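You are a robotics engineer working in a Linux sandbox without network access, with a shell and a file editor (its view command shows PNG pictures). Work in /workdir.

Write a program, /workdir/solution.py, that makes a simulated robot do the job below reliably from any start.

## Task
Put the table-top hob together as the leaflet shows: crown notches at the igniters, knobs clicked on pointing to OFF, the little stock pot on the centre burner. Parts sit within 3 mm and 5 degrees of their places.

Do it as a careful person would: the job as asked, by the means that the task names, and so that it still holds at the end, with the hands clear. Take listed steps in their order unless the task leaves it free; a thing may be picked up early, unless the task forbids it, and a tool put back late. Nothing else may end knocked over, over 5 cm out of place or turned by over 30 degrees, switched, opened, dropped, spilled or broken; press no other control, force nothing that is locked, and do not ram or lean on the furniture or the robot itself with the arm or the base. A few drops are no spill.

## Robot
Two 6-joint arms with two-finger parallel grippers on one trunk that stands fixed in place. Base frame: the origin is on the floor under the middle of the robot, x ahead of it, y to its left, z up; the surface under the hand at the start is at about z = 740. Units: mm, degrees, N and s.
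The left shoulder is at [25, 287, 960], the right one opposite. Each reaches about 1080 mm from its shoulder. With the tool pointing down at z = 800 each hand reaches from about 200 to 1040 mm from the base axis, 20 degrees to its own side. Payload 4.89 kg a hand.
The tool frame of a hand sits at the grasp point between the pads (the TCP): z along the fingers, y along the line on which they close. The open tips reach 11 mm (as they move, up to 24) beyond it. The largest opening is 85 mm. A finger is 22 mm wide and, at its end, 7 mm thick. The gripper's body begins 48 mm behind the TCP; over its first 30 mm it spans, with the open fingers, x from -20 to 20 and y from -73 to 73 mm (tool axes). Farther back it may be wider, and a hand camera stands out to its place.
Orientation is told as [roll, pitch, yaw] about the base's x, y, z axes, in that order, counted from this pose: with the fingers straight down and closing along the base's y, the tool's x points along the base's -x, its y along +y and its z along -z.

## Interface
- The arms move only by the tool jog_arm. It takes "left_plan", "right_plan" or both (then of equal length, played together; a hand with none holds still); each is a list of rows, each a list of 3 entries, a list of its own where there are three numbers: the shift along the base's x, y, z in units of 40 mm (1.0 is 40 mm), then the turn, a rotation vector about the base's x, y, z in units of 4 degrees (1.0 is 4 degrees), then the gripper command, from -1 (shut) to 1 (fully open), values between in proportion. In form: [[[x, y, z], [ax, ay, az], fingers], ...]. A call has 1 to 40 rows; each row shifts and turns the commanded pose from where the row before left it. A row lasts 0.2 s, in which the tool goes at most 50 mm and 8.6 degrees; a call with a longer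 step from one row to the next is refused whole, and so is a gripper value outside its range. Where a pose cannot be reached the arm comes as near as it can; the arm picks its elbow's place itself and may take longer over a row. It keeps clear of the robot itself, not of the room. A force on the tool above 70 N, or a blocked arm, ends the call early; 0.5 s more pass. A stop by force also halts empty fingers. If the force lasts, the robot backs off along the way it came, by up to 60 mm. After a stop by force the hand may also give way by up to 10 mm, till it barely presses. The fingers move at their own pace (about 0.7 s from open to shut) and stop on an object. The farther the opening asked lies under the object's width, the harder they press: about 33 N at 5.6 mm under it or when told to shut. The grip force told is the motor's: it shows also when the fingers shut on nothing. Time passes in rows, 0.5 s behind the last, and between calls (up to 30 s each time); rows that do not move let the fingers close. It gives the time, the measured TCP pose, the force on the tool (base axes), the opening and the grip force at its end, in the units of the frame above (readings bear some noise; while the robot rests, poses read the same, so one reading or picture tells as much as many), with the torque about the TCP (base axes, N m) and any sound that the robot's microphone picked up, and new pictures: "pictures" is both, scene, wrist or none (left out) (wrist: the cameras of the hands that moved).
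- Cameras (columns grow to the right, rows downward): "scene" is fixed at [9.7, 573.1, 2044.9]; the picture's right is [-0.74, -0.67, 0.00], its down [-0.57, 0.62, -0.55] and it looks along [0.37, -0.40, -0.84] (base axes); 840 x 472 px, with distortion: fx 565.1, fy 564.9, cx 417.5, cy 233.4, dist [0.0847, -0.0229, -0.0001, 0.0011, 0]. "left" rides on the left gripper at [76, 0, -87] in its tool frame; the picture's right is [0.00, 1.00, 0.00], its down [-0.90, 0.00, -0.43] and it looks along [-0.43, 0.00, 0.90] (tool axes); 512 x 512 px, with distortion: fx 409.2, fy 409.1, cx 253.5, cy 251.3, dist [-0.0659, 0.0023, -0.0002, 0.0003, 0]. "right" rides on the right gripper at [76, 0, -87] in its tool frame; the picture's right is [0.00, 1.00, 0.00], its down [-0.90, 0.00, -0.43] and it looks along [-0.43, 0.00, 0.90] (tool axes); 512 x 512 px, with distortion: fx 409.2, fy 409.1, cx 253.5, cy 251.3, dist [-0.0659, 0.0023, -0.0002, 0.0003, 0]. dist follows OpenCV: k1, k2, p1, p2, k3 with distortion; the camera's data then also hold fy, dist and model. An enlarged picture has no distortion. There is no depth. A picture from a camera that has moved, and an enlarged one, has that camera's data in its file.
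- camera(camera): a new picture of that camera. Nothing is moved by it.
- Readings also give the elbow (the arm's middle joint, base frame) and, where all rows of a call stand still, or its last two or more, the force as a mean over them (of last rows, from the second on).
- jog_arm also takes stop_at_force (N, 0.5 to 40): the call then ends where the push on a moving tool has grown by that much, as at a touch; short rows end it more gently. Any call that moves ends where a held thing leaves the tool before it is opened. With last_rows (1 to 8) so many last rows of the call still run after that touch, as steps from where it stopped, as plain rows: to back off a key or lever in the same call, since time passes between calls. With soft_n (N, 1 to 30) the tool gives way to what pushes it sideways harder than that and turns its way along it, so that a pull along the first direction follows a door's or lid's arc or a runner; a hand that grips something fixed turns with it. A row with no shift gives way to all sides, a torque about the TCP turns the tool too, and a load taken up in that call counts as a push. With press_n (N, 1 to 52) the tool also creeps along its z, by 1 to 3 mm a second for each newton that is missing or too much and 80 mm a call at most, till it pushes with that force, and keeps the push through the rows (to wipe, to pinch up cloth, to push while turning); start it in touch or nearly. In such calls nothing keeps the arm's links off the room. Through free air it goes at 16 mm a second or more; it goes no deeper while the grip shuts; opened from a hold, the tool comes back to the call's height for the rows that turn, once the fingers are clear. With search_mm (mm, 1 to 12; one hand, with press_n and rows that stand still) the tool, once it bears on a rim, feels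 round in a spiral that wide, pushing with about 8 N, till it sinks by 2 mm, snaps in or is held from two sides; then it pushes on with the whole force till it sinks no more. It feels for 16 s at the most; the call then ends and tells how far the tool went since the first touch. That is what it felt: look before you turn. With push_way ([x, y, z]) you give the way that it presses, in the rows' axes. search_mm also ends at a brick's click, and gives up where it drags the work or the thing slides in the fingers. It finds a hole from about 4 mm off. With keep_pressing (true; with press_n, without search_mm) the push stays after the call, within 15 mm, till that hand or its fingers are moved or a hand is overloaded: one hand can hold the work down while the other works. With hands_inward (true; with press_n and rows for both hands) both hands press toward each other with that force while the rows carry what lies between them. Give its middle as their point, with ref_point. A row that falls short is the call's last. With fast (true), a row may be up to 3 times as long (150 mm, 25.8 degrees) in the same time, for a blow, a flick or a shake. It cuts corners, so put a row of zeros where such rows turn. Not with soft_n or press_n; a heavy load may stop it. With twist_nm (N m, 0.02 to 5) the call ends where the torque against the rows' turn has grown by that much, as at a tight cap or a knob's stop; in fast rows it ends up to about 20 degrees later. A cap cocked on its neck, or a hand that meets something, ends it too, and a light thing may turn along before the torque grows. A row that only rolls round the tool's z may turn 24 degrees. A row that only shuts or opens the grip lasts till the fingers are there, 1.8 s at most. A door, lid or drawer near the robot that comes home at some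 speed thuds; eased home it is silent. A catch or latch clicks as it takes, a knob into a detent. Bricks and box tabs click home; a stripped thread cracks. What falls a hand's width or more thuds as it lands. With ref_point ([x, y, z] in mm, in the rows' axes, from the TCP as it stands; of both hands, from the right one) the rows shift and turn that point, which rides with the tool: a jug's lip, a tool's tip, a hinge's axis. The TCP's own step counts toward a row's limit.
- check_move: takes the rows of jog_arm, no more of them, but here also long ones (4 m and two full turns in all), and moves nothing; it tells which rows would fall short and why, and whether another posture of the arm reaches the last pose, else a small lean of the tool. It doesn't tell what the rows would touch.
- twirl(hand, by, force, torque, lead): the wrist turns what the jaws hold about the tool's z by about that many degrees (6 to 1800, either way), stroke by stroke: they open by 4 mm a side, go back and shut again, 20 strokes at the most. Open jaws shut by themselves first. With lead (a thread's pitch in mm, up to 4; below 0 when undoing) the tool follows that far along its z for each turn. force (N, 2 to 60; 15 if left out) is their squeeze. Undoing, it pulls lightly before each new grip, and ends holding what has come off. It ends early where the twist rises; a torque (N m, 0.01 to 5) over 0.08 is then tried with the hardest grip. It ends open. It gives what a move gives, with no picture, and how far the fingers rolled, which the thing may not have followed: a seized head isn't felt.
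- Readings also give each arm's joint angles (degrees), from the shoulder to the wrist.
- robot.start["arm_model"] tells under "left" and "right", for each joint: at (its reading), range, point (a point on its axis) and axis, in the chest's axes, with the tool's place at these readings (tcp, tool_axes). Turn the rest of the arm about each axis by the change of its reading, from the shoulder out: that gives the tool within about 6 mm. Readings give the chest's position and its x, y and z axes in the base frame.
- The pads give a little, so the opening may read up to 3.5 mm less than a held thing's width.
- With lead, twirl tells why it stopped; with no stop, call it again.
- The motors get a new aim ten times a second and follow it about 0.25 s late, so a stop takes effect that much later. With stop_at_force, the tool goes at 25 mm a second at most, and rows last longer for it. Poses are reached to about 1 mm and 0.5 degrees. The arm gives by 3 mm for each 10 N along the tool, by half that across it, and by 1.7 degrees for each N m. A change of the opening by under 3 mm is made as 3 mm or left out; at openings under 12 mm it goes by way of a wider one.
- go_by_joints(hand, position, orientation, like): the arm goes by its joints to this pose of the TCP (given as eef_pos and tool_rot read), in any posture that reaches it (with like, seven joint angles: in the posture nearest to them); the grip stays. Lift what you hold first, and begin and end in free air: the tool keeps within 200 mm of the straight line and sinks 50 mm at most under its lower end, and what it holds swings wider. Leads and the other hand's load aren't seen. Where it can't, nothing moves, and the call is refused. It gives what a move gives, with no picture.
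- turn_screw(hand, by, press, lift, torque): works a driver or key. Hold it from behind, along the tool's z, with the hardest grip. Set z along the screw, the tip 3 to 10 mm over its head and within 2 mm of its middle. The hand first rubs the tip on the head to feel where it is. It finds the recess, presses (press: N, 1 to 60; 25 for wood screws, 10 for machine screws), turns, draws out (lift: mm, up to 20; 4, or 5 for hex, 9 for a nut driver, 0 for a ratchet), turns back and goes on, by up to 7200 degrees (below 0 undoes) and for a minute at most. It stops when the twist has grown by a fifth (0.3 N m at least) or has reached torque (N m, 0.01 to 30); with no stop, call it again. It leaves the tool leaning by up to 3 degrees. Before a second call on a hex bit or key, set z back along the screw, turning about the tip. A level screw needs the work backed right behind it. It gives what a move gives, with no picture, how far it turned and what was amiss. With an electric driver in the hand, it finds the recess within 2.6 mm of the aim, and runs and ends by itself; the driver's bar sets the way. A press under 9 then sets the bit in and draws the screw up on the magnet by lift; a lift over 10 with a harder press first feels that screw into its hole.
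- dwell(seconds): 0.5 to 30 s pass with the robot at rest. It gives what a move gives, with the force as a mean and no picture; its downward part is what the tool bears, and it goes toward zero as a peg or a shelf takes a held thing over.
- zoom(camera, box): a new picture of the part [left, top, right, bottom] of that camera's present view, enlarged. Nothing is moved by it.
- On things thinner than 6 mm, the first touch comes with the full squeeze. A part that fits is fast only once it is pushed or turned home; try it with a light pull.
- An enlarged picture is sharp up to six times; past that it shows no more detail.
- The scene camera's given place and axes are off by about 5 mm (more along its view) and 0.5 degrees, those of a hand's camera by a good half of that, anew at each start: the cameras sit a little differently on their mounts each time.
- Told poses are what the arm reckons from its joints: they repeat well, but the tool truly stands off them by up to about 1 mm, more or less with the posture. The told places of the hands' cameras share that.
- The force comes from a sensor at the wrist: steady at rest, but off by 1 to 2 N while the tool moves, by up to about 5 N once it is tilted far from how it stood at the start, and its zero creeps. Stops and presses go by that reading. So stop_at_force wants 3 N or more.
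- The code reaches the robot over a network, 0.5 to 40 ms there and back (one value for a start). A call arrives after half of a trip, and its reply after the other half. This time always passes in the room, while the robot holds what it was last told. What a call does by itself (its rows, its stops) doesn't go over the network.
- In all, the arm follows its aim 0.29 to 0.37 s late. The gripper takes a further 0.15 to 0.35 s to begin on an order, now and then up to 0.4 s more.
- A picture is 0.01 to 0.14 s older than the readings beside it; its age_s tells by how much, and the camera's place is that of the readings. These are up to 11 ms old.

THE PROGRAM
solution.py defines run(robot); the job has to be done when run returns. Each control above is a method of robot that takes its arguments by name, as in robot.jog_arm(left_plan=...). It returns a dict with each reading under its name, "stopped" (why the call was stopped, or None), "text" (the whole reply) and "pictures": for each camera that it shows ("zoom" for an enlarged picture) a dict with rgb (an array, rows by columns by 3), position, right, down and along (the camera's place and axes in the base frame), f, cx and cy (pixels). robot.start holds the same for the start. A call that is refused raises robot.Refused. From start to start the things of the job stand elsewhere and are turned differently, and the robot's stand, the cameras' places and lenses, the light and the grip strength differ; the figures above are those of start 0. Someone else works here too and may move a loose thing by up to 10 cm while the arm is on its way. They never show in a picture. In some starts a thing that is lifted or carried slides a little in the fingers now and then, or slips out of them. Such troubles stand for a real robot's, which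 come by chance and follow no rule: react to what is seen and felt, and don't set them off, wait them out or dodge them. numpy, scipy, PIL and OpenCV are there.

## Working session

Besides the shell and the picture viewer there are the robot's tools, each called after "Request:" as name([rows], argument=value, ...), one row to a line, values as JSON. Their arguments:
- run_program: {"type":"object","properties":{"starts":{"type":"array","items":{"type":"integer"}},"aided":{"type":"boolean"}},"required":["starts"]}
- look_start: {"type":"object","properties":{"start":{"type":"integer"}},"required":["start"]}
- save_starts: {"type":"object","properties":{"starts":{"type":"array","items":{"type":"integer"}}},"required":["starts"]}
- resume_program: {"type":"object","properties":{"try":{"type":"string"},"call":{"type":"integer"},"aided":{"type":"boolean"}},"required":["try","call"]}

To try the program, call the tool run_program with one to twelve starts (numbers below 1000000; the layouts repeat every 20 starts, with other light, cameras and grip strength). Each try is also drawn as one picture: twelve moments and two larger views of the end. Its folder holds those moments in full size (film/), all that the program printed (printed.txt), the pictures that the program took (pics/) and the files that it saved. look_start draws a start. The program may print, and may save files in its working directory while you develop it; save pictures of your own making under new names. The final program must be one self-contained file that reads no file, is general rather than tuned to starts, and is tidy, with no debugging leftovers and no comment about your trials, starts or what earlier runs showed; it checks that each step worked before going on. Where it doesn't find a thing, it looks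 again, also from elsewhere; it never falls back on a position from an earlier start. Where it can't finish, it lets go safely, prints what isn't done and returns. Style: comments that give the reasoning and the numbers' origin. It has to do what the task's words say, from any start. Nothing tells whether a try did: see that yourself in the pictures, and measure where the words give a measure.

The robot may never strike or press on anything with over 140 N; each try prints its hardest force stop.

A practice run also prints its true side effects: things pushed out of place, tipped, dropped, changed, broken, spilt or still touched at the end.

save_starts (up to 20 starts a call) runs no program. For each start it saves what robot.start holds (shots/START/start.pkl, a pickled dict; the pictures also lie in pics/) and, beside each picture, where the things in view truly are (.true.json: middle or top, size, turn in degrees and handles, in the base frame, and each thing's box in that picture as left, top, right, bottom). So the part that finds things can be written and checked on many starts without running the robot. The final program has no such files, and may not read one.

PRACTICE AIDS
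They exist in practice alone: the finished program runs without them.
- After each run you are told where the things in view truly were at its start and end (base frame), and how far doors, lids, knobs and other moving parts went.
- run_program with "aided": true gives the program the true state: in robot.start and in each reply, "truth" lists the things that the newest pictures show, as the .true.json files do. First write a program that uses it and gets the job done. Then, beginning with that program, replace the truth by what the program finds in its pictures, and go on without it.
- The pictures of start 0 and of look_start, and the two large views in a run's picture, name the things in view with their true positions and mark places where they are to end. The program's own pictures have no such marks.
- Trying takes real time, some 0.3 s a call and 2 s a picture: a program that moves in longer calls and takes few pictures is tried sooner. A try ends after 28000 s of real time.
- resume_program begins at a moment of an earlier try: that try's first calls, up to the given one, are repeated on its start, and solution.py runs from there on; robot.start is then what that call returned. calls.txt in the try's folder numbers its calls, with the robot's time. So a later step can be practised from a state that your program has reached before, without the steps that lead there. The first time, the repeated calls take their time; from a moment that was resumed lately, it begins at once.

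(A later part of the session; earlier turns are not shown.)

```bash
cd /workdir && cat src/f_bench.py
```

```text
# ---------------------------------------------------------------- the bench

# Shares of a part's edges that have to show. Chance alone gives a quarter or so, hence a find under
# SURE counts only when nothing better turns up.
SURE, LIKELY = 0.48, 0.35
STRAY = 100.0  # how far someone may move a loose thing
RELAYS = [pose((PANEL, side * PITCH / 2, 0)) for side in (1, -1)]  # bare panel between the spindles
# Middles of the patches of table that are searched, in the hob's frame, the likely ones first.
PATCHES = [(0, 400), (250, 400), (240, 100), (260, -300), (-20, -430),
           (0, 130), (0, -130), (0, 650), (300, 650), (300, -520), (-20, -600)]


class Thing:
    def __init__(self, kind, at, support, hob):
        self.kind, self.at, self.support = kind, at, support
        self.hob = hob  # as the arm that measured the thing finds it
        self.doubted = False  # it may have moved: still an obstacle, but to be looked for again

    def middle(self):
        return apply(self.at, (0, 0, self.kind.shape.top / 2))

    def on_hob(self):
        return bool(self.at[2, 3] > TABLE + PLATE - 10)


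def within_range(thing, points, margin):
    """Whether the thing could touch any of the points if it were moved."""
    shape, (x, y, z) = thing.kind.shape, thing.at[:3, 3]
    low = points[points[:, 2] < z + shape.top + margin]
    return (np.hypot(low[:, 0] - x, low[:, 1] - y) < shape.radius + STRAY).any()


class Bench:
    """Knows what is where, and takes the hands about without touching any of it."""

    def __init__(self, robot):
        self.arms = [Arm(robot, "left"), Arm(robot, "right")]
        self.seats = seats()
        self.hob_shape, self.leaflet = hob_shape(), leaflet_shape()
        self.hob = None
        self.things, self.trays = [], []
        self.mishaps = []  # which hand had trouble, and in what pose
        self.busy = None  # the arm that is out over the table

    def unfitted(self):
        fitted = [seat.thing for seat in self.seats]
        return [thing for thing in self.things if thing not in fitted]

    def doubted(self):
        return [thing for thing in self.things if thing.doubted]

    def loose(self, kind):
        return [thing for thing in self.unfitted() if thing.kind is kind and not thing.doubted]

    def lacking(self, kind):
        return sum(seat.kind is kind and not seat.thing for seat in self.seats) - len(self.loose(kind))

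    def gaps(self, points, but=(), most=30.0):
        """How far each point is from everything except the table."""
        shapes = [(self.hob_shape, self.hob), (self.leaflet, self.hob)]
        shapes += [(tray, np.eye(4)) for tray in self.trays]
        shapes += [(thing.kind.shape, thing.at) for thing in self.things if thing not in but]
        return np.min([shape.gaps(apply(inverse(where), points), most) for shape, where in shapes], 0)

    def ground(self, points):
        """The points of the table, the trays or the hob's plate that lie under these."""
        points = points * (1, 1, 0) + (0, 0, TABLE)
        for tray in self.trays:
            points[tray.gaps(points) < 0, 2] = TABLE + TRAY
        points[self.hob_shape.solids[0](apply(inverse(self.hob), points) * (1, 1, 0) - (0, 0, 1)), 2] = TABLE + PLATE
        return points

    def places(self, centre, radius, step):
        """A grid of spots where a part may lie. The leaflet is left out: its drawings aren't parts."""
        places = self.ground(grid(span(radius, step), span(radius, step), [0]) + centre)
        x, y, _ = apply(inverse(self.hob), places).T
        return places[(x < 380) | (np.abs(y) > 250)]

    # ------------------------------------------------------------ getting about

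    def lifted(self, arm, start, end, margin):
        """Both poses, raised till the hand and its load pass between them with margin mm to spare."""
        points = hand_points(round(max(arm.opening, arm.order)), 8)
        if arm.load:
            edges = arm.load.kind.shape.thinned(150).points
            points = np.vstack([points, apply(arm.held, edges), apply(arm.held, edges * (1, 1, 0))])
        far = np.linalg.norm((end - start)[:3, 3]) > 80
        # Loose things may have been moved. A load doesn't go high for the tall ones: it could fall.
        strays = [thing for thing in self.unfitted()
                  if far and thing is not arm.load and not (arm.load and thing.kind.large)]
        for level in min(start[2, 3], end[2, 3]) + np.arange(0, 300, 6):
            ends = [shifted(where, (0, 0, max(0, level - where[2, 3]))) for where in (start, end)]
            swept = np.vstack([apply(where, points) for where in [ends[0]] + arm.steps(*ends, 15)])
            if swept[:, 2].min() > TABLE + margin and self.gaps(swept, [arm.load], margin).min() >= margin:
                topmost = not all(arm.reaches(shifted(where, (0, 0, 6)), 2) for where in ends)
                if topmost or not any(within_range(thing, swept, margin) for thing in strays):
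                    break
        return ends

    def route(self, arm, target):
        """The corners of the way on which a small load is least over anything but flat ground.

        If it slips there while it is upright, it lands free and doesn't roll. It goes up onto the hob
        only at the hob's side, and then along the panel, or before, over or behind the burners.
        """
        radius = arm.load.kind.shape.radius
        rim = Shape().circle(radius + 8, 7.5).points  # it drifts as it falls; the 6 mm rails hardly tip it
        start, end = arm.at @ arm.held, target @ arm.held
        (_, y0, z0), (x1, y1, z1) = apply(inverse(self.hob), [start[:3, 3], end[:3, 3]])
        turned = [hand @ arm.held for hand in arm.steps(arm.at, target, 15)]

        def corner(x, y):
            point = apply(self.hob, (x, y, min(z0, z1)))
            near = min(turned, key=lambda where: np.linalg.norm(where[:3, 3] - point))
            return pose(point, yaw_of(near))

        def in_reach(where):
            return arm.reaches(where @ inverse(arm.held), 4)

        def risk(way):
            middles = np.vstack([np.linspace(a[:3, 3], b[:3, 3], round(apart(a, b) / 8), endpoint=False)
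                                 for a, b in zip(way, way[1:])])
            rims = (self.ground(middles)[:, None] + rim).reshape(-1, 3)
            uneven = (self.gaps(rims, [arm.load], 1.0) < 0) | (rims[:, 2] - self.ground(rims)[:, 2] > 30)
            high_from_the_start = len(way) == 2 and abs(y0) > 250
            return len(middles) * (1 + high_from_the_start / 2) + 4 * uneven.reshape(len(middles), -1).any(1).sum()

        side = np.clip(y0, -290 - radius, 290 + radius)  # 40 mm off the hob's wall, which would hem it in
        front = PANEL + 8  # and no nearer to the table's edge
        ways = [[start, corner(x, side), corner(x, y1), end] for x in (front, -95, max(x1, front), 80)]
        way = min([way for way in ways if all(map(in_reach, way[1:3]))] + [[start, end]], key=risk)
        upright = pose(start[:3, 3], yaw_of(start))
        if tilt_of(start) > 5 and in_reach(upright):
            way.insert(1, upright)
        return [where @ inverse(arm.held) for where in way]

    def travel(self, arm, target):
        """Up, across and down. A load is carried low and gently, in case it should slip."""
        if self.busy not in (None, arm):
            self.park(self.busy)
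        self.busy = arm
        margin, stride = (25, 45) if not arm.load else (12, 20 if arm.load.kind.large else 30)
        winding = arm.load and not arm.load.kind.large and apart(arm.at, target) > 80 and not toppled(arm.load.at)
        corners = self.route(arm, target) if winding else [arm.at, target]
        way = [where for leg in zip(corners, corners[1:]) for where in self.lifted(arm, *leg, margin)]
        arm.move(*way, stride=stride)
        if way[-1][2, 3] > target[2, 3] + 0.5:
            arm.move(target, stride=5, stop_at_force=10)  # by feel: something may have been moved there

    def park(self, arm):
        """Out to the arm's own side, 280 mm over the tallest thing and clear of the other's reach."""
        target = pose(arm.base + (260, 300 * arm.sign, 190), 30 * arm.sign)
        if self.hob is None:
            arm.move(target)
        else:
            self.travel(arm, target)
        self.busy = None

    def clear(self, hand):
        return self.gaps(apply(hand, hand_points(FULL, 8))).min() >= 30

    def viewpoints(self, arm, point, distance):
        """One steep look at the point and a second from over 30 degrees off, both with a free view."""
        options = []
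        for yaw, tilt in grid(np.arange(0, 360, 20), np.arange(10, 56, 5)):
            where = viewpoint(point, distance, yaw, tilt)
            if arm.reaches(where, 25):
                options.append((tilt + 0.05 * abs(arm.posture(where)[1]), where))
        hands = [where for _, where in sorted(options, key=lambda option: option[0])]
        eyes = [where @ LENS for where in hands]

        @functools.cache
        def free(index):
            sight = point + np.outer(np.linspace(0.25, 1, 20), eyes[index][:3, 3] - point)
            return self.clear(hands[index]) and self.gaps(sight, self.doubted()).min() > 15

        for one, other in itertools.combinations(range(len(hands)), 2):
            if eyes[one][:3, 2] @ eyes[other][:3, 2] < np.cos(np.radians(32)) and free(one) and free(other):
                return hands[one], hands[other]
        return None

    def observer(self, point, distance, arm=None):
        """An arm that can see the point twice (the given one or else the nearer), and from where."""
        for choice in sorted(self.arms, key=lambda a: (a is not arm, np.linalg.norm(a.base - point))):
            looks = self.viewpoints(choice, point, distance)
            if looks:
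                return choice, looks
        raise Hitch("no hand can look there")

    def look_from(self, arm, where):
        arm.order = FULL
        self.travel(arm, where)

    # ------------------------------------------------------------ the hob and the cameras

    def find_hob(self):
        arm = self.arms[0]
        self.park(self.arms[1])
        # From 540 mm the camera takes in 600 mm of table; the first look is straight ahead.
        for x, y in ((600, 70), (600, -150), (600, 300), (800, 70), (450, 70)):
            middle = np.array([x, y, TABLE + PLATE])
            arm.move(viewpoint(middle, 540, 0, 15 if x < 700 else 30))
            view = arm.picture(middle, 999)
            rough = best_match(self.hob_shape, [view], [pose(middle, yaw) for yaw in span(24, 3)],
                               grid(span(250, 4), span(250, 4), [0]), 4, 100)
            where, support = fit(self.hob_shape, rough, [view], (5, 5, 5, 0.3, 0.3, 2), 5)
            if support > 0.7:
                self.hob, self.busy = where, arm
                return
        raise Hitch("the hob is nowhere in sight")

    def look_round_hob(self, arm):
        """Turning round shows the camera's shift, and the looks at both ends show the hob's yaw."""
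        views = []
        for y, yaw, tilt in ((-120, -25, 30), (0, -10, 45), (0, 55, 30), (140, 0, 10), (100, -85, 35),
                             (0, -140, 20)):
            point = apply(self.hob, (-50, y * arm.sign, 0))
            where = viewpoint(point, 330, yaw * arm.sign, tilt)
            if arm.reaches(where) and self.clear(where):
                self.look_from(arm, where)
                views.append(arm.picture(point, 150))
        if len(views) < 2:
            raise Hitch("the hob is out of reach")
        return views

    def calibrate(self, arm):
        """Finds how the camera really sits on the hand."""
        views = self.look_round_hob(arm)
        mount_loose, hob = (3, 3, 3, 0.4, 0.4, 0.4), self.hob
        for reach in (5, 2):
            hob, support = fit(self.hob_shape, hob, views, (5, 5, 5, 0.2, 0.2, 1), reach, mount_loose)
        if support < 0.6:
            raise Hitch("the looks at the hob don't agree")
        # Pictures leave the height open by 2 mm, as much as the tips have to spare: so touch the panel.
        spot = hob @ RELAYS[arm.sign < 0] @ pose((0, 0, tip_depth(0)))
        arm.order = 0
        self.travel(arm, shifted(spot, (0, 0, 10)))
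        if arm.feel(shifted(spot, (0, 0, -6)), stride=1.5, stop_at_force=3):
            hob = shifted(hob, (0, 0, np.clip(arm.at[2, 3] - spot[2, 3], -3, 3)))
        arm.move(shifted(spot, (0, 0, 40)))
        arm.hob = self.hob = fit(self.hob_shape, hob, views, (2, 2, 0, 0.1, 0.1, 1), 2, mount_loose)[0]
        arm.mount = inverse(views[0].told) @ views[0].pose
        plate = apply(arm.hob, grid(span(90, 10), span(230, 10), [0]))
        arm.gains = STEEL / np.median(np.vstack([view.colours(plate) for view in views]), 0)

    def follow_hob(self, arm):
        """The hob slides at about 25 N, so a mishap may have moved it, with all that is on it."""
        shape = Shape().add(self.hob_shape)
        for seat in self.seats:
            if seat.thing:
                shape.add(seat.kind.shape, seat.at, edges=False)
        views = self.look_round_hob(arm)
        rough = best_match(shape, views, [arm.hob @ pose(yaw=yaw) for yaw in span(4, 0.5)],
                           grid(span(30, 2), span(30, 2), [0]), 2, 200)
        where, support = fit(shape, rough, views, (2, 2, 0, 0, 0, 1), 2)
        change = where @ inverse(arm.hob)
        if support > SURE and max(apart(where @ end, arm.hob @ end) for end in SPINDLES) > 1:
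            for owner in [self] + self.arms + self.things:
                owner.hob = change @ owner.hob
            for thing in filter(Thing.on_hob, self.things):
                thing.at = change @ thing.at

    # ------------------------------------------------------------ the parts

    def locate(self, arm, kind, rough, views, slack, lost=False):
        """A part's pose near the rough one, and its support. One that was lost may lie any way up."""
        if kind.large:
            where, support = refine(kind, rough, views, 3 * slack, leanings(0, 8 * lost, 4))
        else:
            rough = pose(rough[:3, 3], yaw_of(rough))
            where, support = refine(kind, rough, views, slack, leanings(0, 40 if lost else 30, 10))
        if lost and (kind.on_side or kind.on_head):
            leans = leanings(75, 135, 15) * bool(kind.on_side) + leanings(150, 180, 10) * bool(kind.on_head)
            where, support = max((where, support), refine(kind, rough, views, 2 * slack, leans),
                                 key=lambda option: evidence(kind, views, *option))
        levels = [0, TRAY - PLATE, -PLATE] + [seat.at[2, 3] for seat in self.seats if seat.kind is kind]
        level = min(arm.hob[2, 3] + np.array(levels), key=lambda level: abs(level - where[2, 3]))
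        if tilt_of(where) < min(10, 260 / kind.shape.radius) and abs(level - where[2, 3]) < 3:  # 4.5 mm at the rim
            flat = pose((*where[:2, 3], level), yaw_of(where))
            flat = fit(kind.shape, flat, views, (1, 1, 0.3, 0, 0, bool(kind.period)))[0]
            # Two looks disagree by up to a millimetre, which can pass for a lean: so each is judged
            # by itself. And a part that does lean has its middle off the ground.
            singly = np.mean([fit(kind.shape, flat, [view], (1, 1, 0, 0, 0, 0), 1.0)[1] for view in views])
            if singly > 0.9 * support or where[2, 3] < level:
                return flat, max(support, singly * colour_match(kind, views, flat) * exposure(kind, views, flat))
        points = apply(where, kind.fallen.points)
        depths = (self.ground(points) - points)[:, 2] + arm.hob[2, 3] - TABLE - PLATE
        if toppled(where) and abs(depths.max() + 1.3) < 3:  # it lies on its dome or ribs, just clear of its edges
            where = shifted(where, (0, 0, depths.max() + 1.3))
        return where, 0.0 if np.quantile(depths, 0.9) > 3 else support

    def discounted(self, view):
        view.discount(self.hob_shape, self.hob)
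        for thing in self.things:
            if not thing.doubted:
                view.discount(thing.kind.shape, thing.at)
        return view

    def survey(self, kinds, centre, radius, distance, spare):
        """What may be parts of these kinds round the centre, each measured in two close-ups.

        Of each kind it follows up spare guesses more than are lacking.
        """
        arm, looks = self.observer(centre, distance)
        self.look_from(arm, looks[0])
        wide = arm.picture(centre, 1.3 * radius)
        self.trays += felt_patches(wide)
        self.discounted(wide)
        guesses = []
        for kind in kinds:
            lost = next((thing for thing in self.doubted() if thing.kind is kind), None)
            step = 5 if kind.large else 2.5
            places = self.places(centre, radius, step)
            for thing in self.things:
                if not thing.doubted and (thing.kind is kind or not (lost or thing.kind.large)):
                    keep_off = 12 if kind.large else thing.kind.shape.radius
                    places = places[np.hypot(*(places - thing.at[:3, 3])[:, :2].T) > keep_off]
            if lost:  # it may lie on top of something
                places = np.vstack([places + (0, 0, rise) for rise in (0, 15, 30, 45)])
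            count = self.lacking(kind) + spare + 2 * bool(lost)
            guesses += [(kind, where, bool(lost)) for where in candidates(kind, wide, places, step, count, lost)]
        if not guesses:
            return []
        firsts = [arm.close_up(kind, where) for kind, where, _ in guesses]
        self.look_from(arm, looks[1])
        found = []
        for (kind, where, lost), first in zip(guesses, firsts):
            views = [self.discounted(view) for view in (first, arm.close_up(kind, where))]
            options = [self.locate(arm, kind, rough, views, 5, lost)
                       for rough in ([where, at_depth(kind, where, views)] if lost else [where])]
            found.append(Thing(kind, *max(options, key=lambda option: evidence(kind, views, *option)), arm.hob))
        return found

    def accept(self, found, least):
        """Takes in the best finds; each replaces the nearest doubted part of its kind."""
        for new in sorted(found, key=lambda thing: -thing.support):
            doubt = 0.08 * new.kind.large  # any two straight rails make half a grate
            if new.support > least + doubt and self.lacking(new.kind) > 0 and not self.taken(new):
                doubted = [old for old in self.doubted() if old.kind is new.kind]
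                if doubted:
                    self.things.remove(min(doubted, key=lambda old: apart(old.at, new.at)))
                self.things.append(new)

    def taken(self, new):
        """Whether a known part already stands where this one seems to be."""
        return any(apart(new.at, old.at) < 0.8 * (new.kind.shape.radius + old.kind.shape.radius) / 2
                   and abs(old.at[2, 3] - new.at[2, 3]) < (12 if old.kind is new.kind else 4)
                   for old in self.things if not old.doubted and old.kind.large == new.kind.large)

    def search(self, kinds):
        """Round the places where parts were last known, then patch by patch, till these kinds are all found."""
        patches = [(apply(self.hob, (x, y, TRAY - PLATE * (x > 120 or abs(y) > 250))), 220) for x, y in PATCHES]
        found = []
        for distance, spare in ((420, 0), (340, 2)):
            near = [(thing.middle(), 1.5 * STRAY) for thing in self.doubted() if thing.kind in kinds]
            for centre, radius in near + patches:
                lacking = [kind for kind in dict.fromkeys(kinds) if self.lacking(kind) > 0]
                if not lacking:
                    return
                with contextlib.suppress(Hitch):
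                    found += self.survey(lacking, centre, radius, distance, spare)
                self.accept(found, SURE)
            self.accept(found, LIKELY)

    def measure(self, arm, thing):
        """The pose of a part that was just put down, from two looks."""
        kind = thing.kind
        arm, looks = self.observer(thing.middle(), 380 if kind.large else 260, arm)
        views = []
        for where in looks:
            self.look_from(arm, where)
            views.append(arm.close_up(kind, thing.at))
        thing.at, thing.support = self.locate(arm, kind, thing.at, views, 4)
        thing.hob = arm.hob
```

```bash
cd /workdir && cat src/g_work.py; cat dev/hooks.py dev/resume.py
```

```text
# ---------------------------------------------------------------- planning a grip

ROOM = 11.0  # how much wider than a part the fingers come down over it
SLACK = 5.0  # and how much they open to let it go
SQUEEZE = 10.0  # 5.6 mm give the full force; fingers that went on shutting after a slip could shove the hob
SNAP = 1.4  # how far a knob goes down as it clicks
APPROACH = pose((0, 0, 60))  # from here the camera takes a last look at a part
STEEPEST = 70.0  # the hand's greatest lean; past it the forearm would come near the table
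TRIES = 10  # goes at one seat
HOVER = 28.0  # height over its seat from which a part is lined up


Plan = collections.namedtuple("Plan", "merit arm thing width grip seat turn")


def grip_pose(hold, spot, yaw, lean):
    """The hand in the part's frame. Leaning lowers a corner of the pads, so the tips go up."""
    rise = 8 * abs(np.sin(np.radians(lean)))
    tips = pose(np.add(spot, (0, 0, rise)), 0, lean, -hold.cant * np.sign(spot[1]))
    return pose(yaw=yaw) @ tips @ pose((0, 0, tip_depth(hold.width)))


def hover_pose(kind, hand):
    """Over the seat and a little beyond it, so that the camera sees it past the part."""
    beyond = 0 if kind.large else 11 if kind in (BEZEL, KNOB) else kind.shape.radius  # the panel is narrow
    return shifted(hand, pose(yaw=yaw_of(hand))[:3, 0] * beyond + (0, 0, HOVER))


def rate(bench, arm, thing, hand, width, opening):
    """How well the hand gets at the thing from that pose, with the fingers opening mm wider; or None."""
    way = [hand, shifted(hand, (0, 0, 130 if thing.kind is POT else 80)), shifted(hand @ APPROACH, (0, 0, 20))]
    if not all(arm.reaches(where, 25 if toppled(thing.at) else 8) for where in way):
        return None
    cloud = apply(hand, np.vstack([hand_points(round(width + extra), 3) for extra in (0, opening)]))
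    gap = bench.gaps(cloud, [thing], 1.0).min()
    if gap <= -1 or cloud[:, 2].min() < TABLE - 0.5:
        return None
    # The tips always end close over something, so room at the sides is judged 6 mm higher.
    room = bench.gaps(cloud + (0, 0, 6), [thing], 6.0).min()
    troubles = sum(1 + 2 * (abs(wrap(yaw_of(hand) - yaw_of(old))) < 25)
                   for which, old in bench.mishaps if which is arm and apart(hand, old) < 60)
    return 4 * gap + room - abs(arm.posture(hand)[1]) / 90 - troubles


def rate_grips(bench, arm, thing, where, hold, lean, opening):
    """The grips with which this arm gets at the thing if it stands there: (spot, yaw, merit, hand)."""
    grips = []
    for spot, yaw in itertools.product(hold.spots, hold.yaws):
        hand = where @ grip_pose(hold, spot, yaw, lean)
        if opening == ROOM or arm.reaches(hover_pose(thing.kind, hand)):
            grips.append((spot, yaw, rate(bench, arm, thing, hand, hold.width, opening), hand))
    return [grip for grip in grips if grip[2] is not None]


def plans(bench, things, seat, lean):
    """Every way to bring one of the things to the seat in one go."""
    kind = seat.kind
    # The camera should see a crown's notch, and a knob should hover on the side away from the table's edge.
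    facing = 2 if kind is KNOB else -2 * (kind.period == 360)
    for arm, hold in itertools.product(bench.arms, kind.holds):
        puts = rate_grips(bench, arm, things[0], arm.hob @ seat.at, hold, lean, SLACK)
        for thing in things if puts else ():
            for spot, yaw, merit, hand in rate_grips(bench, arm, thing, thing.at, hold, lean, ROOM):
                merit += facing * np.cos(np.radians(yaw)) - abs(lean) / 4 - hold.cost
                grip = grip_pose(hold, spot, yaw, lean)
                for put_spot, put_yaw, put_merit, put in puts:
                    if put_spot == spot and (put_yaw - yaw) % (kind.period or 1) == 0:
                        yield Plan(merit + put_merit - abs(arm.spin(hand, put)) / 90,
                                   arm, thing, hold.width, grip, seat, put_yaw - yaw)


def relay_seats(bench, thing):
    """The free spots on the panel where a small part can wait for a new grip."""
    rim = Shape().circle(thing.kind.shape.radius, 5).points
    return [Seat("relay", thing.kind, spot) for spot in RELAYS
            if not thing.kind.large and bench.gaps(apply(bench.hob @ spot, rim), [thing]).min() > 2]


def choose_plan(bench, things, seat):
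    """An upright hand if that does well; else a small lean, a change of hands or a greater lean."""
    waiting = any(apart(things[0].at, bench.hob @ spot) < 10 for spot in RELAYS)
    relays = [] if waiting else relay_seats(bench, things[0])
    options = []
    for targets, leans in (([seat], [0]), ([seat], [-10, 10]), (relays, [0]), (relays, [-10, 10, -20, 20]),
                           ([seat], [-20, 20, -30, 30]), (relays, [-30, 30])):
        options += [plan for target in targets for lean in leans for plan in plans(bench, things, target, lean)]
        if any(plan.merit > 0 for plan in options):
            break
    return max(options, key=lambda plan: plan.merit, default=None)


def free_spots(bench, thing):
    """A few spots on the felt with room for the part to fall over, the roomiest and nearest first."""
    spots = bench.ground(grid(span(800, 25), span(800, 25), [0]) + thing.at[:3, 3])
    spots = spots[spots[:, 2] == TABLE + TRAY]
    around = grid(span(60, 10), span(60, 10), [7])
    points = (spots[:, None] + around).reshape(-1, 3)
    free = (bench.gaps(points, [thing], 6.0) > 5) & (bench.ground(points)[:, 2] == TABLE + TRAY)
    room = np.where(free.reshape(-1, len(around)), 70, np.hypot(*around[:, :2].T)).min(1)
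    merits = np.where(room > thing.kind.shape.radius + 10,
                      room - np.linalg.norm(spots - thing.at[:3, 3], axis=1) / 10, -np.inf)
    chosen = []
    while len(chosen) < 4 and np.isfinite(merits).any():
        chosen.append(spots[merits.argmax()])
        merits[np.linalg.norm(spots - chosen[-1], axis=1) < 60] = -np.inf
    return chosen


def tippings(bench, arm, thing, hold, lean, tilts, spots):
    """Ways to take a fallen part with the hand at this lean to its axis, and set it down at one of the tilts."""
    tilts = [tilt for tilt in tilts if abs(abs(lean) - tilt) < STEEPEST]
    # The pads' leading corner reaches 4.2 mm past the spot of the hold, along the part's axis.
    sin, cos = np.sin(np.radians(lean)).round(3), np.cos(np.radians(lean))
    inset = 4.2 / (abs(sin) + abs(cos))
    corner = pose(((inset - 11) * np.sign(sin * cos), 0, tip_depth(hold.width) - inset))
    picks = []
    for spot, yaw in itertools.product(hold.spots, hold.yaws) if tilts else ():
        hand = thing.at @ pose(yaw=yaw) @ pose(spot, 0, lean) @ corner
        if tilt_of(hand) < STEEPEST and abs(hand[2, 1]) < 0.14:  # it turns about a level closing line
            picks.append((rate(bench, arm, thing, hand, hold.width, ROOM), yaw, hand))
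    picks = [pick for pick in picks if pick[0] is not None]
    if not picks:
        return
    merit, yaw, hand = max(picks, key=lambda pick: pick[0])
    grip = inverse(thing.at) @ hand
    for spot, tilt, heading in itertools.product(spots, tilts, range(0, 360, 45)):
        turned = pose(yaw=heading, pitch=-np.copysign(tilt, lean)) @ pose(yaw=-yaw)
        points = apply(turned, thing.kind.fallen.points)
        end = shifted(turned, spot - (*points.mean(0)[:2], points[:, 2].min()))
        put_merit = rate(bench, arm, thing, end @ grip, hold.width, SLACK)
        if put_merit is not None:
            cost = apart(thing.at, end) / 25 + abs(arm.spin(hand, end @ grip)) / 90
            cost += max(tilt_of(hand), tilt_of(end @ grip)) / 4 + tilt / 5
            yield Plan(merit + put_merit - cost, arm, thing, hold.width, grip,
                       Seat("felt", thing.kind, inverse(arm.hob) @ end), 0)


def choose_tipping(bench, thing):
    """A plan in which the hand leans one way to take a fallen part and the other way to set it down.

    Over flat ground that makes 105 degrees or so, which takes the part past its balance (55 degrees for
    a knob, 85 for a flat part), so that it falls upright. From the hob, or where else the hand has no
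    room to lean, the part is first only moved into the open.
    """
    kind, now = thing.kind, tilt_of(thing.at)
    sideways = kind.on_side and now < 145  # a knob rests on its blade's edge at 137 degrees
    hold, tilts = (kind.on_side, (0, 12, 24, 36, 44)) if sideways else (kind.on_head, (60, 72, 78))
    spots = free_spots(bench, thing)
    elsewhere = [spot for spot in spots if np.linalg.norm(spot - thing.middle()) > 50]
    for ends, places, step in [(tilts, spots, 4), ([now], elsewhere, 12)][thing.on_hob():] if hold else ():
        options = [plan for arm in bench.arms for lean in span(180, step)
                   for plan in tippings(bench, arm, thing, hold, lean, ends, places)]
        if options:
            return max(options, key=lambda plan: plan.merit)
    return None


# ---------------------------------------------------------------- picking and placing


def take(bench, plan):
    arm, thing, kind = plan.arm, plan.thing, plan.thing.kind
    arm.order = plan.width + ROOM
    bench.travel(arm, thing.at @ plan.grip @ APPROACH)
    if not toppled(thing.at):  # for those the hand leans too far to see well
        view = arm.close_up(kind, thing.at)
        where, support = fit(kind.shape, thing.at, [view], (2, 2, 0.2, 0.2, 0.2, 1.5 * bool(kind.period)), 2.5)
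        if support < LIKELY or colour_match(kind, [view], where) < 0.55:
            raise Hitch("it isn't where it was")
        thing.at = where
    hand = thing.at @ plan.grip
    # Two stages: the second makes up for what the first was off by.
    arm.move(hand @ pose((0, 0, 14)), stride=5, stop_at_force=6)
    arm.feel(hand, stride=4, stop_at_force=6)
    if arm.miss(hand) > 2.5:
        raise Hitch("the fingers met something")
    arm.grip(max(plan.width - SQUEEZE, 0))
    arm.load, arm.width, arm.held, arm.origin = thing, plan.width, inverse(arm.at) @ thing.at, arm.at
    if abs(arm.opening - plan.width) > 3:
        let_go(arm)
        raise Hitch("the grip isn't of the right width")


def holding(arm):
    """The motor's force also shows when the fingers are shut on nothing."""
    return arm.load is not None and arm.force > 5 and arm.opening > 0.8


def check_grip(arm):
    if not holding(arm) or arm.opening < arm.width - 6:
        raise Hitch("it has slipped")


def look_at_load(arm):
    """Finds how the part sits in the fingers now: it may have sagged or slid."""
    check_grip(arm)
    kind, expected = arm.load.kind, arm.at @ arm.held
    view = arm.close_up(kind, expected)
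    tips = arm.at @ pose((0, 0, 5 - tip_depth(arm.width)))
    turns = grid(span(8, 2), span(16, 2), [0]) if kind.large else grid(span(5, 5), span(20, 5), [0])
    poses = [tips @ nudge(np.r_[0, 0, 0, turn]) @ inverse(tips) @ expected for turn in turns]
    rough = best_match(kind.shape, [view], poses, grid(span(8, 1), [0], span(6, 1)) @ arm.at[:3, :3].T, 1.5)
    # One picture hardly tells a small part's lean from a shift, so it counts only if it shows plainly.
    kept, slid = (fit(kind.shape, start, [view], (1, 1, 0.7, lean, lean, 1.5 * bool(kind.period)))
                  for start, lean in ((expected, 1.5 * kind.large), (rough, 1.5)))
    where, support = slid if slid[1] > kept[1] + 0.06 else kept
    if support < LIKELY:
        raise Hitch("it can't be made out in the fingers")
    if kind is POT:
        # No handle shows, but a pot that has gone sideways has swung about the fingers.
        (x0, y0, _), (x1, y1, _) = (apply(inverse(at), tips[:3, 3]) for at in (expected, where))
        where = where @ pose(yaw=np.degrees(np.arctan2(y1, x1) - np.arctan2(y0, x0)))
    arm.held = inverse(arm.at) @ where


def sight_seat(arm, seat):
    """The seat's pose as this same camera sees it now, so that its errors cancel with the load's."""
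    where = arm.hob @ seat.at
    if seat.landmark is None:
        return where
    shape = Shape().add(seat.landmark).add(arm.load.kind.shape, inverse(where) @ arm.at @ arm.held, edges=False)
    view = arm.picture(where[:3, 3], max(55, 1.2 * np.abs(seat.landmark.points).max()))
    seen, support = fit(shape, where, [view], (1.5, 1.5, 0.1, 0, 0, 0), 2.0)
    if support < LIKELY:
        raise Hitch("its seat doesn't look right")
    return seen


def put(bench, arm, seat, turn):
    def hand_for(where):
        return where @ pose(yaw=turn) @ inverse(arm.held)

    def depth():
        return seat.kind.shape.top - apply(inverse(arm.held), (0, 0, -tip_depth(arm.width)))[2]

    taken = depth()
    arm.move(shifted(arm.at, (0, 0, 30)), stride=8)
    look_at_load(arm)
    if depth() < 0.55 * taken:
        raise Hitch("it hangs by its edge")
    hover = hover_pose(seat.kind, hand_for(arm.hob @ seat.at))
    bench.travel(arm, bench.lifted(arm, hover, hover, 8)[0])
    look_at_load(arm)
    hand = hand_for(sight_seat(arm, seat))
    fingers = apply(hand, hand_points(round(arm.width), 3))
    if not arm.reaches(hand, 0) or bench.gaps(fingers, [arm.load], 1.0).min() < -2.5:
        raise Hitch("it has slid too far in the fingers")
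    bench.travel(arm, shifted(hand, (0, 0, HOVER)))
    for height in (19, 12):
        arm.move(shifted(hand, (0, 0, height)), stride=5, stop_at_force=6)
    sink(arm, seat, hand)
    let_go(arm)


def sink(arm, seat, hand):
    """Lowers the part till its seat bears it."""
    kind = seat.kind
    clicks = kind is KNOB and seat.landmark is not None
    goal = hand @ arm.held
    play = 5 if kind is POT else 0  # the pot has nothing to sink into, and its rim lands first if it leans

    def proud():
        check_grip(arm)
        return (arm.at @ arm.held - goal)[2, 3] - SNAP * clicks - play

    arm.feel(shifted(hand, (0, 0, -3)), stride=2, stop_at_force=7 if kind is POT else 4)  # it weighs 7 N
    if proud() > 1.2:
        # It stands on a lead-in: push a little harder, and give way sideways.
        arm.rise(-3 - proud(), stride=1.5, stop_at_force=10, soft_n=2)
    if proud() > 2.5:
        look_at_load(arm)  # it may be home after all, having slid down in the fingers
    if proud() > 2.5 and not kind.large:
        arm.jog([STILL] * 3, press_n=10, search_mm=4, push_way=[0, 0, -1])
    for aside in ((2, 0), (-2, 0), (0, 2), (0, -2)) if kind in (CENTRE_GRATE, SIDE_GRATE) else ():
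        if proud() > 2.5:  # a foot is on a rail; the pocket has 1.5 mm of play
            arm.feel(shifted(goal, (*aside, 12)) @ inverse(arm.held), stride=3)
            arm.feel(shifted(goal, (*aside, -3)) @ inverse(arm.held), stride=2, stop_at_force=4)
            look_at_load(arm)  # the rail may have turned it in the fingers
    if proud() > 2.5:
        raise Hitch("it doesn't sink into its seat")
    if clicks:
        # A push fit takes 30 N at most, for which the arm gives 9 mm. It lets go again at over 15 N.
        arm.rise(-18, stride=1.5, stop_at_force=30)
        if not arm.rise(24, stride=1, stop_at_force=4) or proud() > 2:
            raise Hitch("it hasn't clicked on")


def tip_over(bench, arm, seat):
    """Turns a fallen part over in the air and lets it go where it touches down."""
    hand = arm.hob @ seat.at @ inverse(arm.held)
    bench.travel(arm, shifted(hand, (0, 0, 15)))
    arm.feel(shifted(hand, (0, 0, -4)), stride=2, stop_at_force=4)
    arm.load.doubted = True  # it settles as it will
    let_go(arm)


def let_go(arm):
    arm.load.at, arm.load = arm.at @ arm.held, None
    arm.grip(arm.opening + SLACK + 1)
    arm.move(arm.at @ pose((0, 0, 45)), stride=10)


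def set_down(bench, arm, grip):
    """Puts the load on a free spot of the panel or back where it came from, whichever is nearer."""
    hands = [arm.origin]
    for seat in relay_seats(bench, arm.load):
        for yaw in range(0, 360, 15):
            hand = arm.hob @ seat.at @ pose(yaw=yaw) @ grip
            fingers = apply(hand, hand_points(round(arm.width + SLACK), 3))
            if arm.reaches(hand) and bench.gaps(fingers + (0, 0, 2), [arm.load]).min() > 1:
                hands.append(hand)
    hand = min(hands, key=lambda hand: arm.miss(hand) + abs(arm.spin(arm.at, hand)))
    if apart(arm.at, hand) > 5:
        arm.rise(HOVER, stride=5, stop_at_force=30)
    bench.travel(arm, shifted(hand, (0, 0, HOVER)))
    arm.feel(hand, stride=3, stop_at_force=4)
    let_go(arm)


def recover(bench, plan):
    """Leaves the hand empty and clear, and the part to be looked for again."""
    arm = plan.arm
    bench.mishaps += [(arm, arm.at), (arm, plan.thing.at @ plan.grip)]
    plan.thing.doubted = True
    with contextlib.suppress(Hitch):
        if holding(arm):
            set_down(bench, arm, plan.grip)
    with contextlib.suppress(Hitch):
        if holding(arm):
            arm.rise(-150, stride=4, stop_at_force=4)
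        if arm.load:
            let_go(arm)
        else:
            arm.move(arm.at @ pose((0, 0, 45)), stride=10)
        bench.follow_hob(arm)


def fault(thing, seat):
    """What is wrong with the way the part sits, or None. The limits are a little under the task's.

    Nothing centres the pot, so there the limit also leaves a millimetre for the error in measuring.
    """
    off = inverse(thing.hob @ seat.at) @ thing.at
    if np.hypot(*off[:2, 3]) > (2.0 if seat.kind is POT else 2.7) or abs(off[2, 3]) > 2:
        return "it sits off its place"
    if tilt_of(off) > 4.5 or abs(wrap(yaw_of(off), seat.kind.period or 1)) > 3.5:
        return "it sits askew"
    return None


def bring(bench, seat):
    """Takes a part to its seat, or to the panel on its way there."""
    things = bench.loose(seat.kind)
    for thing in things:
        if seat.kind is not KNOB and not fault(thing, seat):  # it fell into place; a knob needs its push
            seat.thing = thing
            return
    # One that has fallen over or is already on the hob goes first, since it may be in the way.
    first = [thing for thing in things if toppled(thing.at) or thing.on_hob()]
    for group in filter(None, [[thing] for thing in first] + [[thing for thing in things if thing not in first]]):
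        plan = choose_tipping(bench, group[0]) if toppled(group[0].at) else choose_plan(bench, group, seat)
        if plan:
            break
    else:
        for thing in things:
            thing.doubted = True  # it may have been measured badly
        raise Hitch("there is no way to grip it")
    arm, thing = plan.arm, plan.thing
    try:
        take(bench, plan)
        if toppled(thing.at):
            tip_over(bench, arm, plan.seat)
            return
        put(bench, arm, plan.seat, plan.turn)
        bench.measure(arm, thing)
        if thing.support < LIKELY:
            raise Hitch("it isn't where it was put")
    except Hitch:
        recover(bench, plan)
        raise
    if plan.seat is seat:
        problem = fault(thing, seat)
        if problem:
            raise Hitch(problem)
        seat.thing = thing


def assemble(bench):
    bench.find_hob()
    for arm in bench.arms:
        bench.calibrate(arm)
    bench.search([seat.kind for seat in bench.seats])
    for seat in bench.seats:
        tries = 0
        while not seat.thing:
            tries += 1
            if tries > TRIES:
                return  # what follows would stand on it or come out of order
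            bench.search([seat.kind])
            if not bench.loose(seat.kind):
                raise Hitch(f"{seat.name}: it is nowhere to be seen")
            try:
                bring(bench, seat)
            except Hitch as hitch:
                print(f"{seat.name}: {hitch}")


def run(robot):
    bench = Bench(robot)
    try:
        assemble(bench)
    except Hitch as hitch:
        print(hitch)
    with contextlib.suppress(Hitch):
        bench.park(bench.busy or bench.arms[0])
    left = [seat.name for seat in bench.seats if not seat.thing]
    print("Not done: " + ", ".join(left) if left else "The hob is put together.")


# ======== development hooks (not part of the solution)
import sys, time, pickle, traceback, os
np.set_printoptions(precision=2, suppress=True, linewidth=200)
_LOG = open("log.txt", "w", buffering=1)
_T = {"t": 0.0, "n": 0, "calls": 0, "bench": None}
def _log(*a): print(f"[{_T['calls']} {_T['t']:.0f}s]", *a, file=_LOG)
def _p(w): return f"{w[:3,3].round(2)} y{yaw_of(w):.1f} t{tilt_of(w):.1f}"
def _h(w): return _p(inverse(_T["bench"].hob) @ w) if _T["bench"].hob is not None else _p(w)
_print = print
def print(*a, **k):
    _print(*a, **k)
    if "file" not in k: _log("PRINT", *a)
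_binit = Bench.__init__
def _bi(self, robot): _binit(self, robot); _T["bench"] = self
Bench.__init__ = _bi
_jog = Arm.jog
def _j(self, rows, **o):
    r = _jog(self, rows, **o); _T["t"] = r["t"]; _T["calls"] += 1
    extra = [l[:200] for l in r["text"].split("\n") if l and not l.startswith(("left_", "right_", "chest", "t:")) and "joints allow" not in l]
    if o or extra or not np.any([np.abs(np.r_[x]).max() for x in rows]):
        _log("  jog", self.side, len(rows), o, _h(self.at), "F", r[self.side + "_contact_force"], "w", self.opening, "g", r[self.side + "_grip_force"], extra)
    return r
Arm.jog = _j
_pic = Arm.picture
def _pc(self, point, radius):
    v = _pic(self, point, radius); _T["calls"] += 1; v.n = _T["calls"]
    os.makedirs("v", exist_ok=True)
    cv2.imwrite(f"v/{v.n}.png", np.round(v.rgb / self.gains)[..., ::-1].astype(np.uint8))
    pickle.dump(dict(gains=self.gains, f=v.f, centre=v.centre, told=v.told, mount=self.mount, at=self.at, opening=self.opening, hob=self.hob, side=self.side, held=self.held, load=self.load and self.load.kind.name), open(f"v/{v.n}.pkl", "wb"))
    return v
Arm.picture = _pc
_fit = fit
def fit(shape, where, views, loose, *a, **k):
    w, s = _fit(shape, where, views, loose, *a, **k)
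    who = sys._getframe(1).f_code.co_name
    if who not in ("refine", "locate", "<listcomp>"):
        d = inverse(where) @ w
        _log("  fit", who, [v.n for v in views], _h(w), "d", d[:3, 3].round(2), turn_between(np.eye(4), d).round(1), f"s{s:.2f}")
    return w, s
_refine = refine
def refine(kind, rough, views, slack, leans):
    w, s = _refine(kind, rough, views, slack, leans)
    _log("  refine", kind.name, [v.n for v in views], _h(rough), "->", _h(w), f"s{s:.2f} e{evidence(kind, views, w, s):.0f}")
    return w, s
_cal = Bench.calibrate
def _c(self, arm):
    _cal(self, arm); _log("CAL", arm.side, arm.hob[:3, 3].round(2), turn_between(np.eye(4), arm.hob).round(2), arm.mount[:3, 3].round(2), arm.gains)
Bench.calibrate = _c
_sur = Bench.survey
def _s(self, kinds, centre, *a):
    _log("SURVEY", apply(inverse(self.hob), centre).round(), a, [k.name for k in kinds][:3])
    try: return _sur(self, kinds, centre, *a)
    except Hitch as h: _log("  survey hitch", h); raise
Bench.survey = _s
_acc = Bench.accept
def _a(self, found, least):
    n = list(self.things); _acc(self, found, least)
    for t in self.things:
        if t not in n: _log("  FOUND", t.kind.name, _h(t.at), f"s{t.support:.2f}")
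Bench.accept = _a
_cand = candidates
def candidates(kind, view, places, step, count, lost):
    out = _cand(kind, view, places, step, count, lost)
    for w in out: _log("  cand", kind.name, _h(w), f"c{scan(kind.shape, view, [w], np.zeros((1, 3)), step)[0, 0] * colour_share(kind, view, w)[0]:.2f}")
    return out
_cp = choose_plan
def choose_plan(bench, things, seat):
    t = time.process_time(); p = _cp(bench, things, seat)
    if p is None: _log("NOPLAN", seat.name, [_h(x.at) for x in things], f"cpu {time.process_time()-t:.1f}"); return p
    _log("PLAN", seat.name, "->", p.seat.name, p.arm.side, _h(p.thing.at), "grip", _p(p.grip), "turn", p.turn, f"merit {p.merit:.1f} cpu {time.process_time()-t:.1f}")
    return p
_ct = choose_tipping
def choose_tipping(bench, thing):
    t = time.process_time(); p = _ct(bench, thing)
    if p is None: _log("NOTIP", thing.kind.name, _h(thing.at), f"cpu {time.process_time()-t:.1f}"); return p
    _log("TIP", thing.kind.name, p.arm.side, _h(thing.at), "hand", _h(thing.at @ p.grip), "->", _p(p.seat.at), "hand", _p(p.seat.at @ p.grip), f"merit {p.merit:.1f} cpu {time.process_time()-t:.1f}")
    return p
_lal = look_at_load
def look_at_load(arm):
    old = arm.held; _lal(arm); d = arm.held @ inverse(old)
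    _log("  held", _p(arm.held), "moved", (arm.held - old)[:3, 3].round(2), turn_between(old, arm.held).round(1))
_sink = sink
def sink(arm, seat, hand, *a):
    _log("  goal", _h(hand), "now off", (arm.at - hand)[:3, 3].round(2), turn_between(hand, arm.at).round(1))
    try: _sink(arm, seat, hand, *a)
    finally: _log("  SUNK", seat.name, "off", (arm.at - hand)[:3, 3].round(2), turn_between(hand, arm.at).round(1))
_fault = fault
def fault(thing, seat):
    f = _fault(thing, seat)
    if apart(thing.at, thing.hob @ seat.at) < 30: _log("RESULT", seat.name, _p(inverse(thing.hob @ seat.at) @ thing.at), f"s{thing.support:.2f}", f)
    return f
_route = Bench.route
def _rt(self, arm, target):
    w = _route(self, arm, target); _log("  route", [(inverse(self.hob) @ c @ arm.held)[:3, 3].round() for c in w]); return w
Bench.route = _rt
_run = run
def run(robot):
    try: _run(robot)
    except Exception:
        _log(traceback.format_exc()); raise
    finally: _print(f"t {_T['t']:.0f} cpu {time.process_time():.0f}")
_slab = Shape.slab
def _sl(self, corners, top): self.corners = corners; return _slab(self, corners, top)
Shape.slab = _sl
def _dump(bench):
    st = bench.arms[0].robot.start
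    start = {"arm_model": st["arm_model"], "chest position": st["chest position"],
             "pictures": {s: {k: st["pictures"][s][k] for k in ("f", "cx", "cy")} for s in ("left", "right")}}
    os.makedirs("state", exist_ok=True)
    pickle.dump(dict(start=start, arms=[(a.mount, a.hob, a.order) for a in bench.arms], hob=bench.hob, gains=[a.gains for a in bench.arms],
                     things=[(t.kind.name, t.at, t.support, t.doubted) for t in bench.things],
                     seats=[bench.things.index(s.thing) if s.thing else None for s in bench.seats],
                     trays=[t.corners for t in bench.trays], busy=bench.busy and bench.busy.side, mishaps=[(a.side, m) for a, m in bench.mishaps]),
                open(f"state/{_T['calls']}.pkl", "wb"))
_bring = bring
def bring(bench, seat): _dump(bench); return _bring(bench, seat)
_search = Bench.search
def _se(self, kinds):
    if any(self.lacking(k) > 0 for k in kinds): _dump(self)
    return _search(self, kinds)
Bench.search = _se
_fh = Bench.follow_hob
def _f(self, arm):
    old = arm.hob; _fh(self, arm); _log("FOLLOW", arm.side, _p(inverse(old) @ arm.hob))
Bench.follow_hob = _f


# ======== resume harness
import base64
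class _Proxy:
    def __init__(self, robot, start): self._r, self.start = robot, start
    def __getattr__(self, k): return getattr(self._r, k)
def _restore(robot):
    S = pickle.loads(base64.b64decode(_STATE))
    start = dict(robot.start if "left_eef_pos" in robot.start else robot.dwell(seconds=0.5)); start.update(S["start"])
    for p in start["pictures"].values(): p["rgb"] = np.zeros((512, 512, 3))
    b = Bench(_Proxy(robot, start)); b.hob = S["hob"]; b.mishaps = [(b.arms[m[0] == "right"], m[1]) for m in S["mishaps"] if isinstance(m, tuple)]
    for a, (m, h, o) in zip(b.arms, S["arms"]): a.mount, a.hob, a.order = m, h, o
    for a, g in zip(b.arms, S.get('gains', [])): a.gains = g
    K = {s.kind.name: s.kind for s in b.seats}
    for n, at, s, d in S["things"]:
        b.things.append(Thing(K[n], at, s, b.hob)); b.things[-1].doubted = d
    for t in [b.things[i] for i in S["seats"] if i is not None]:
        min((s for s in b.seats if s.kind is t.kind), key=lambda s: apart(b.hob @ s.at, t.at)).thing = t
    b.trays = [Shape().slab(c, TABLE + TRAY + 1) for c in S["trays"]]
    b.busy = {a.side: a for a in b.arms}.get(S["busy"])
    return b
def _go(b):
    b.find_hob = lambda: None; b.calibrate = lambda arm: None
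    assemble(b); b.park(b.busy or b.arms[0])
def run(robot):
    try: _go(_restore(robot))
    except Exception:
        _log(traceback.format_exc()); raise
```

```bash
cd /workdir && cat src/*.py > solution.py && python -c "import ast;ast.parse(open('solution.py').read())" && rm -rf bak/src032 && cp -r src bak/src032 && awk 'length>120' solution.py | wc -l
```

```text
0
```

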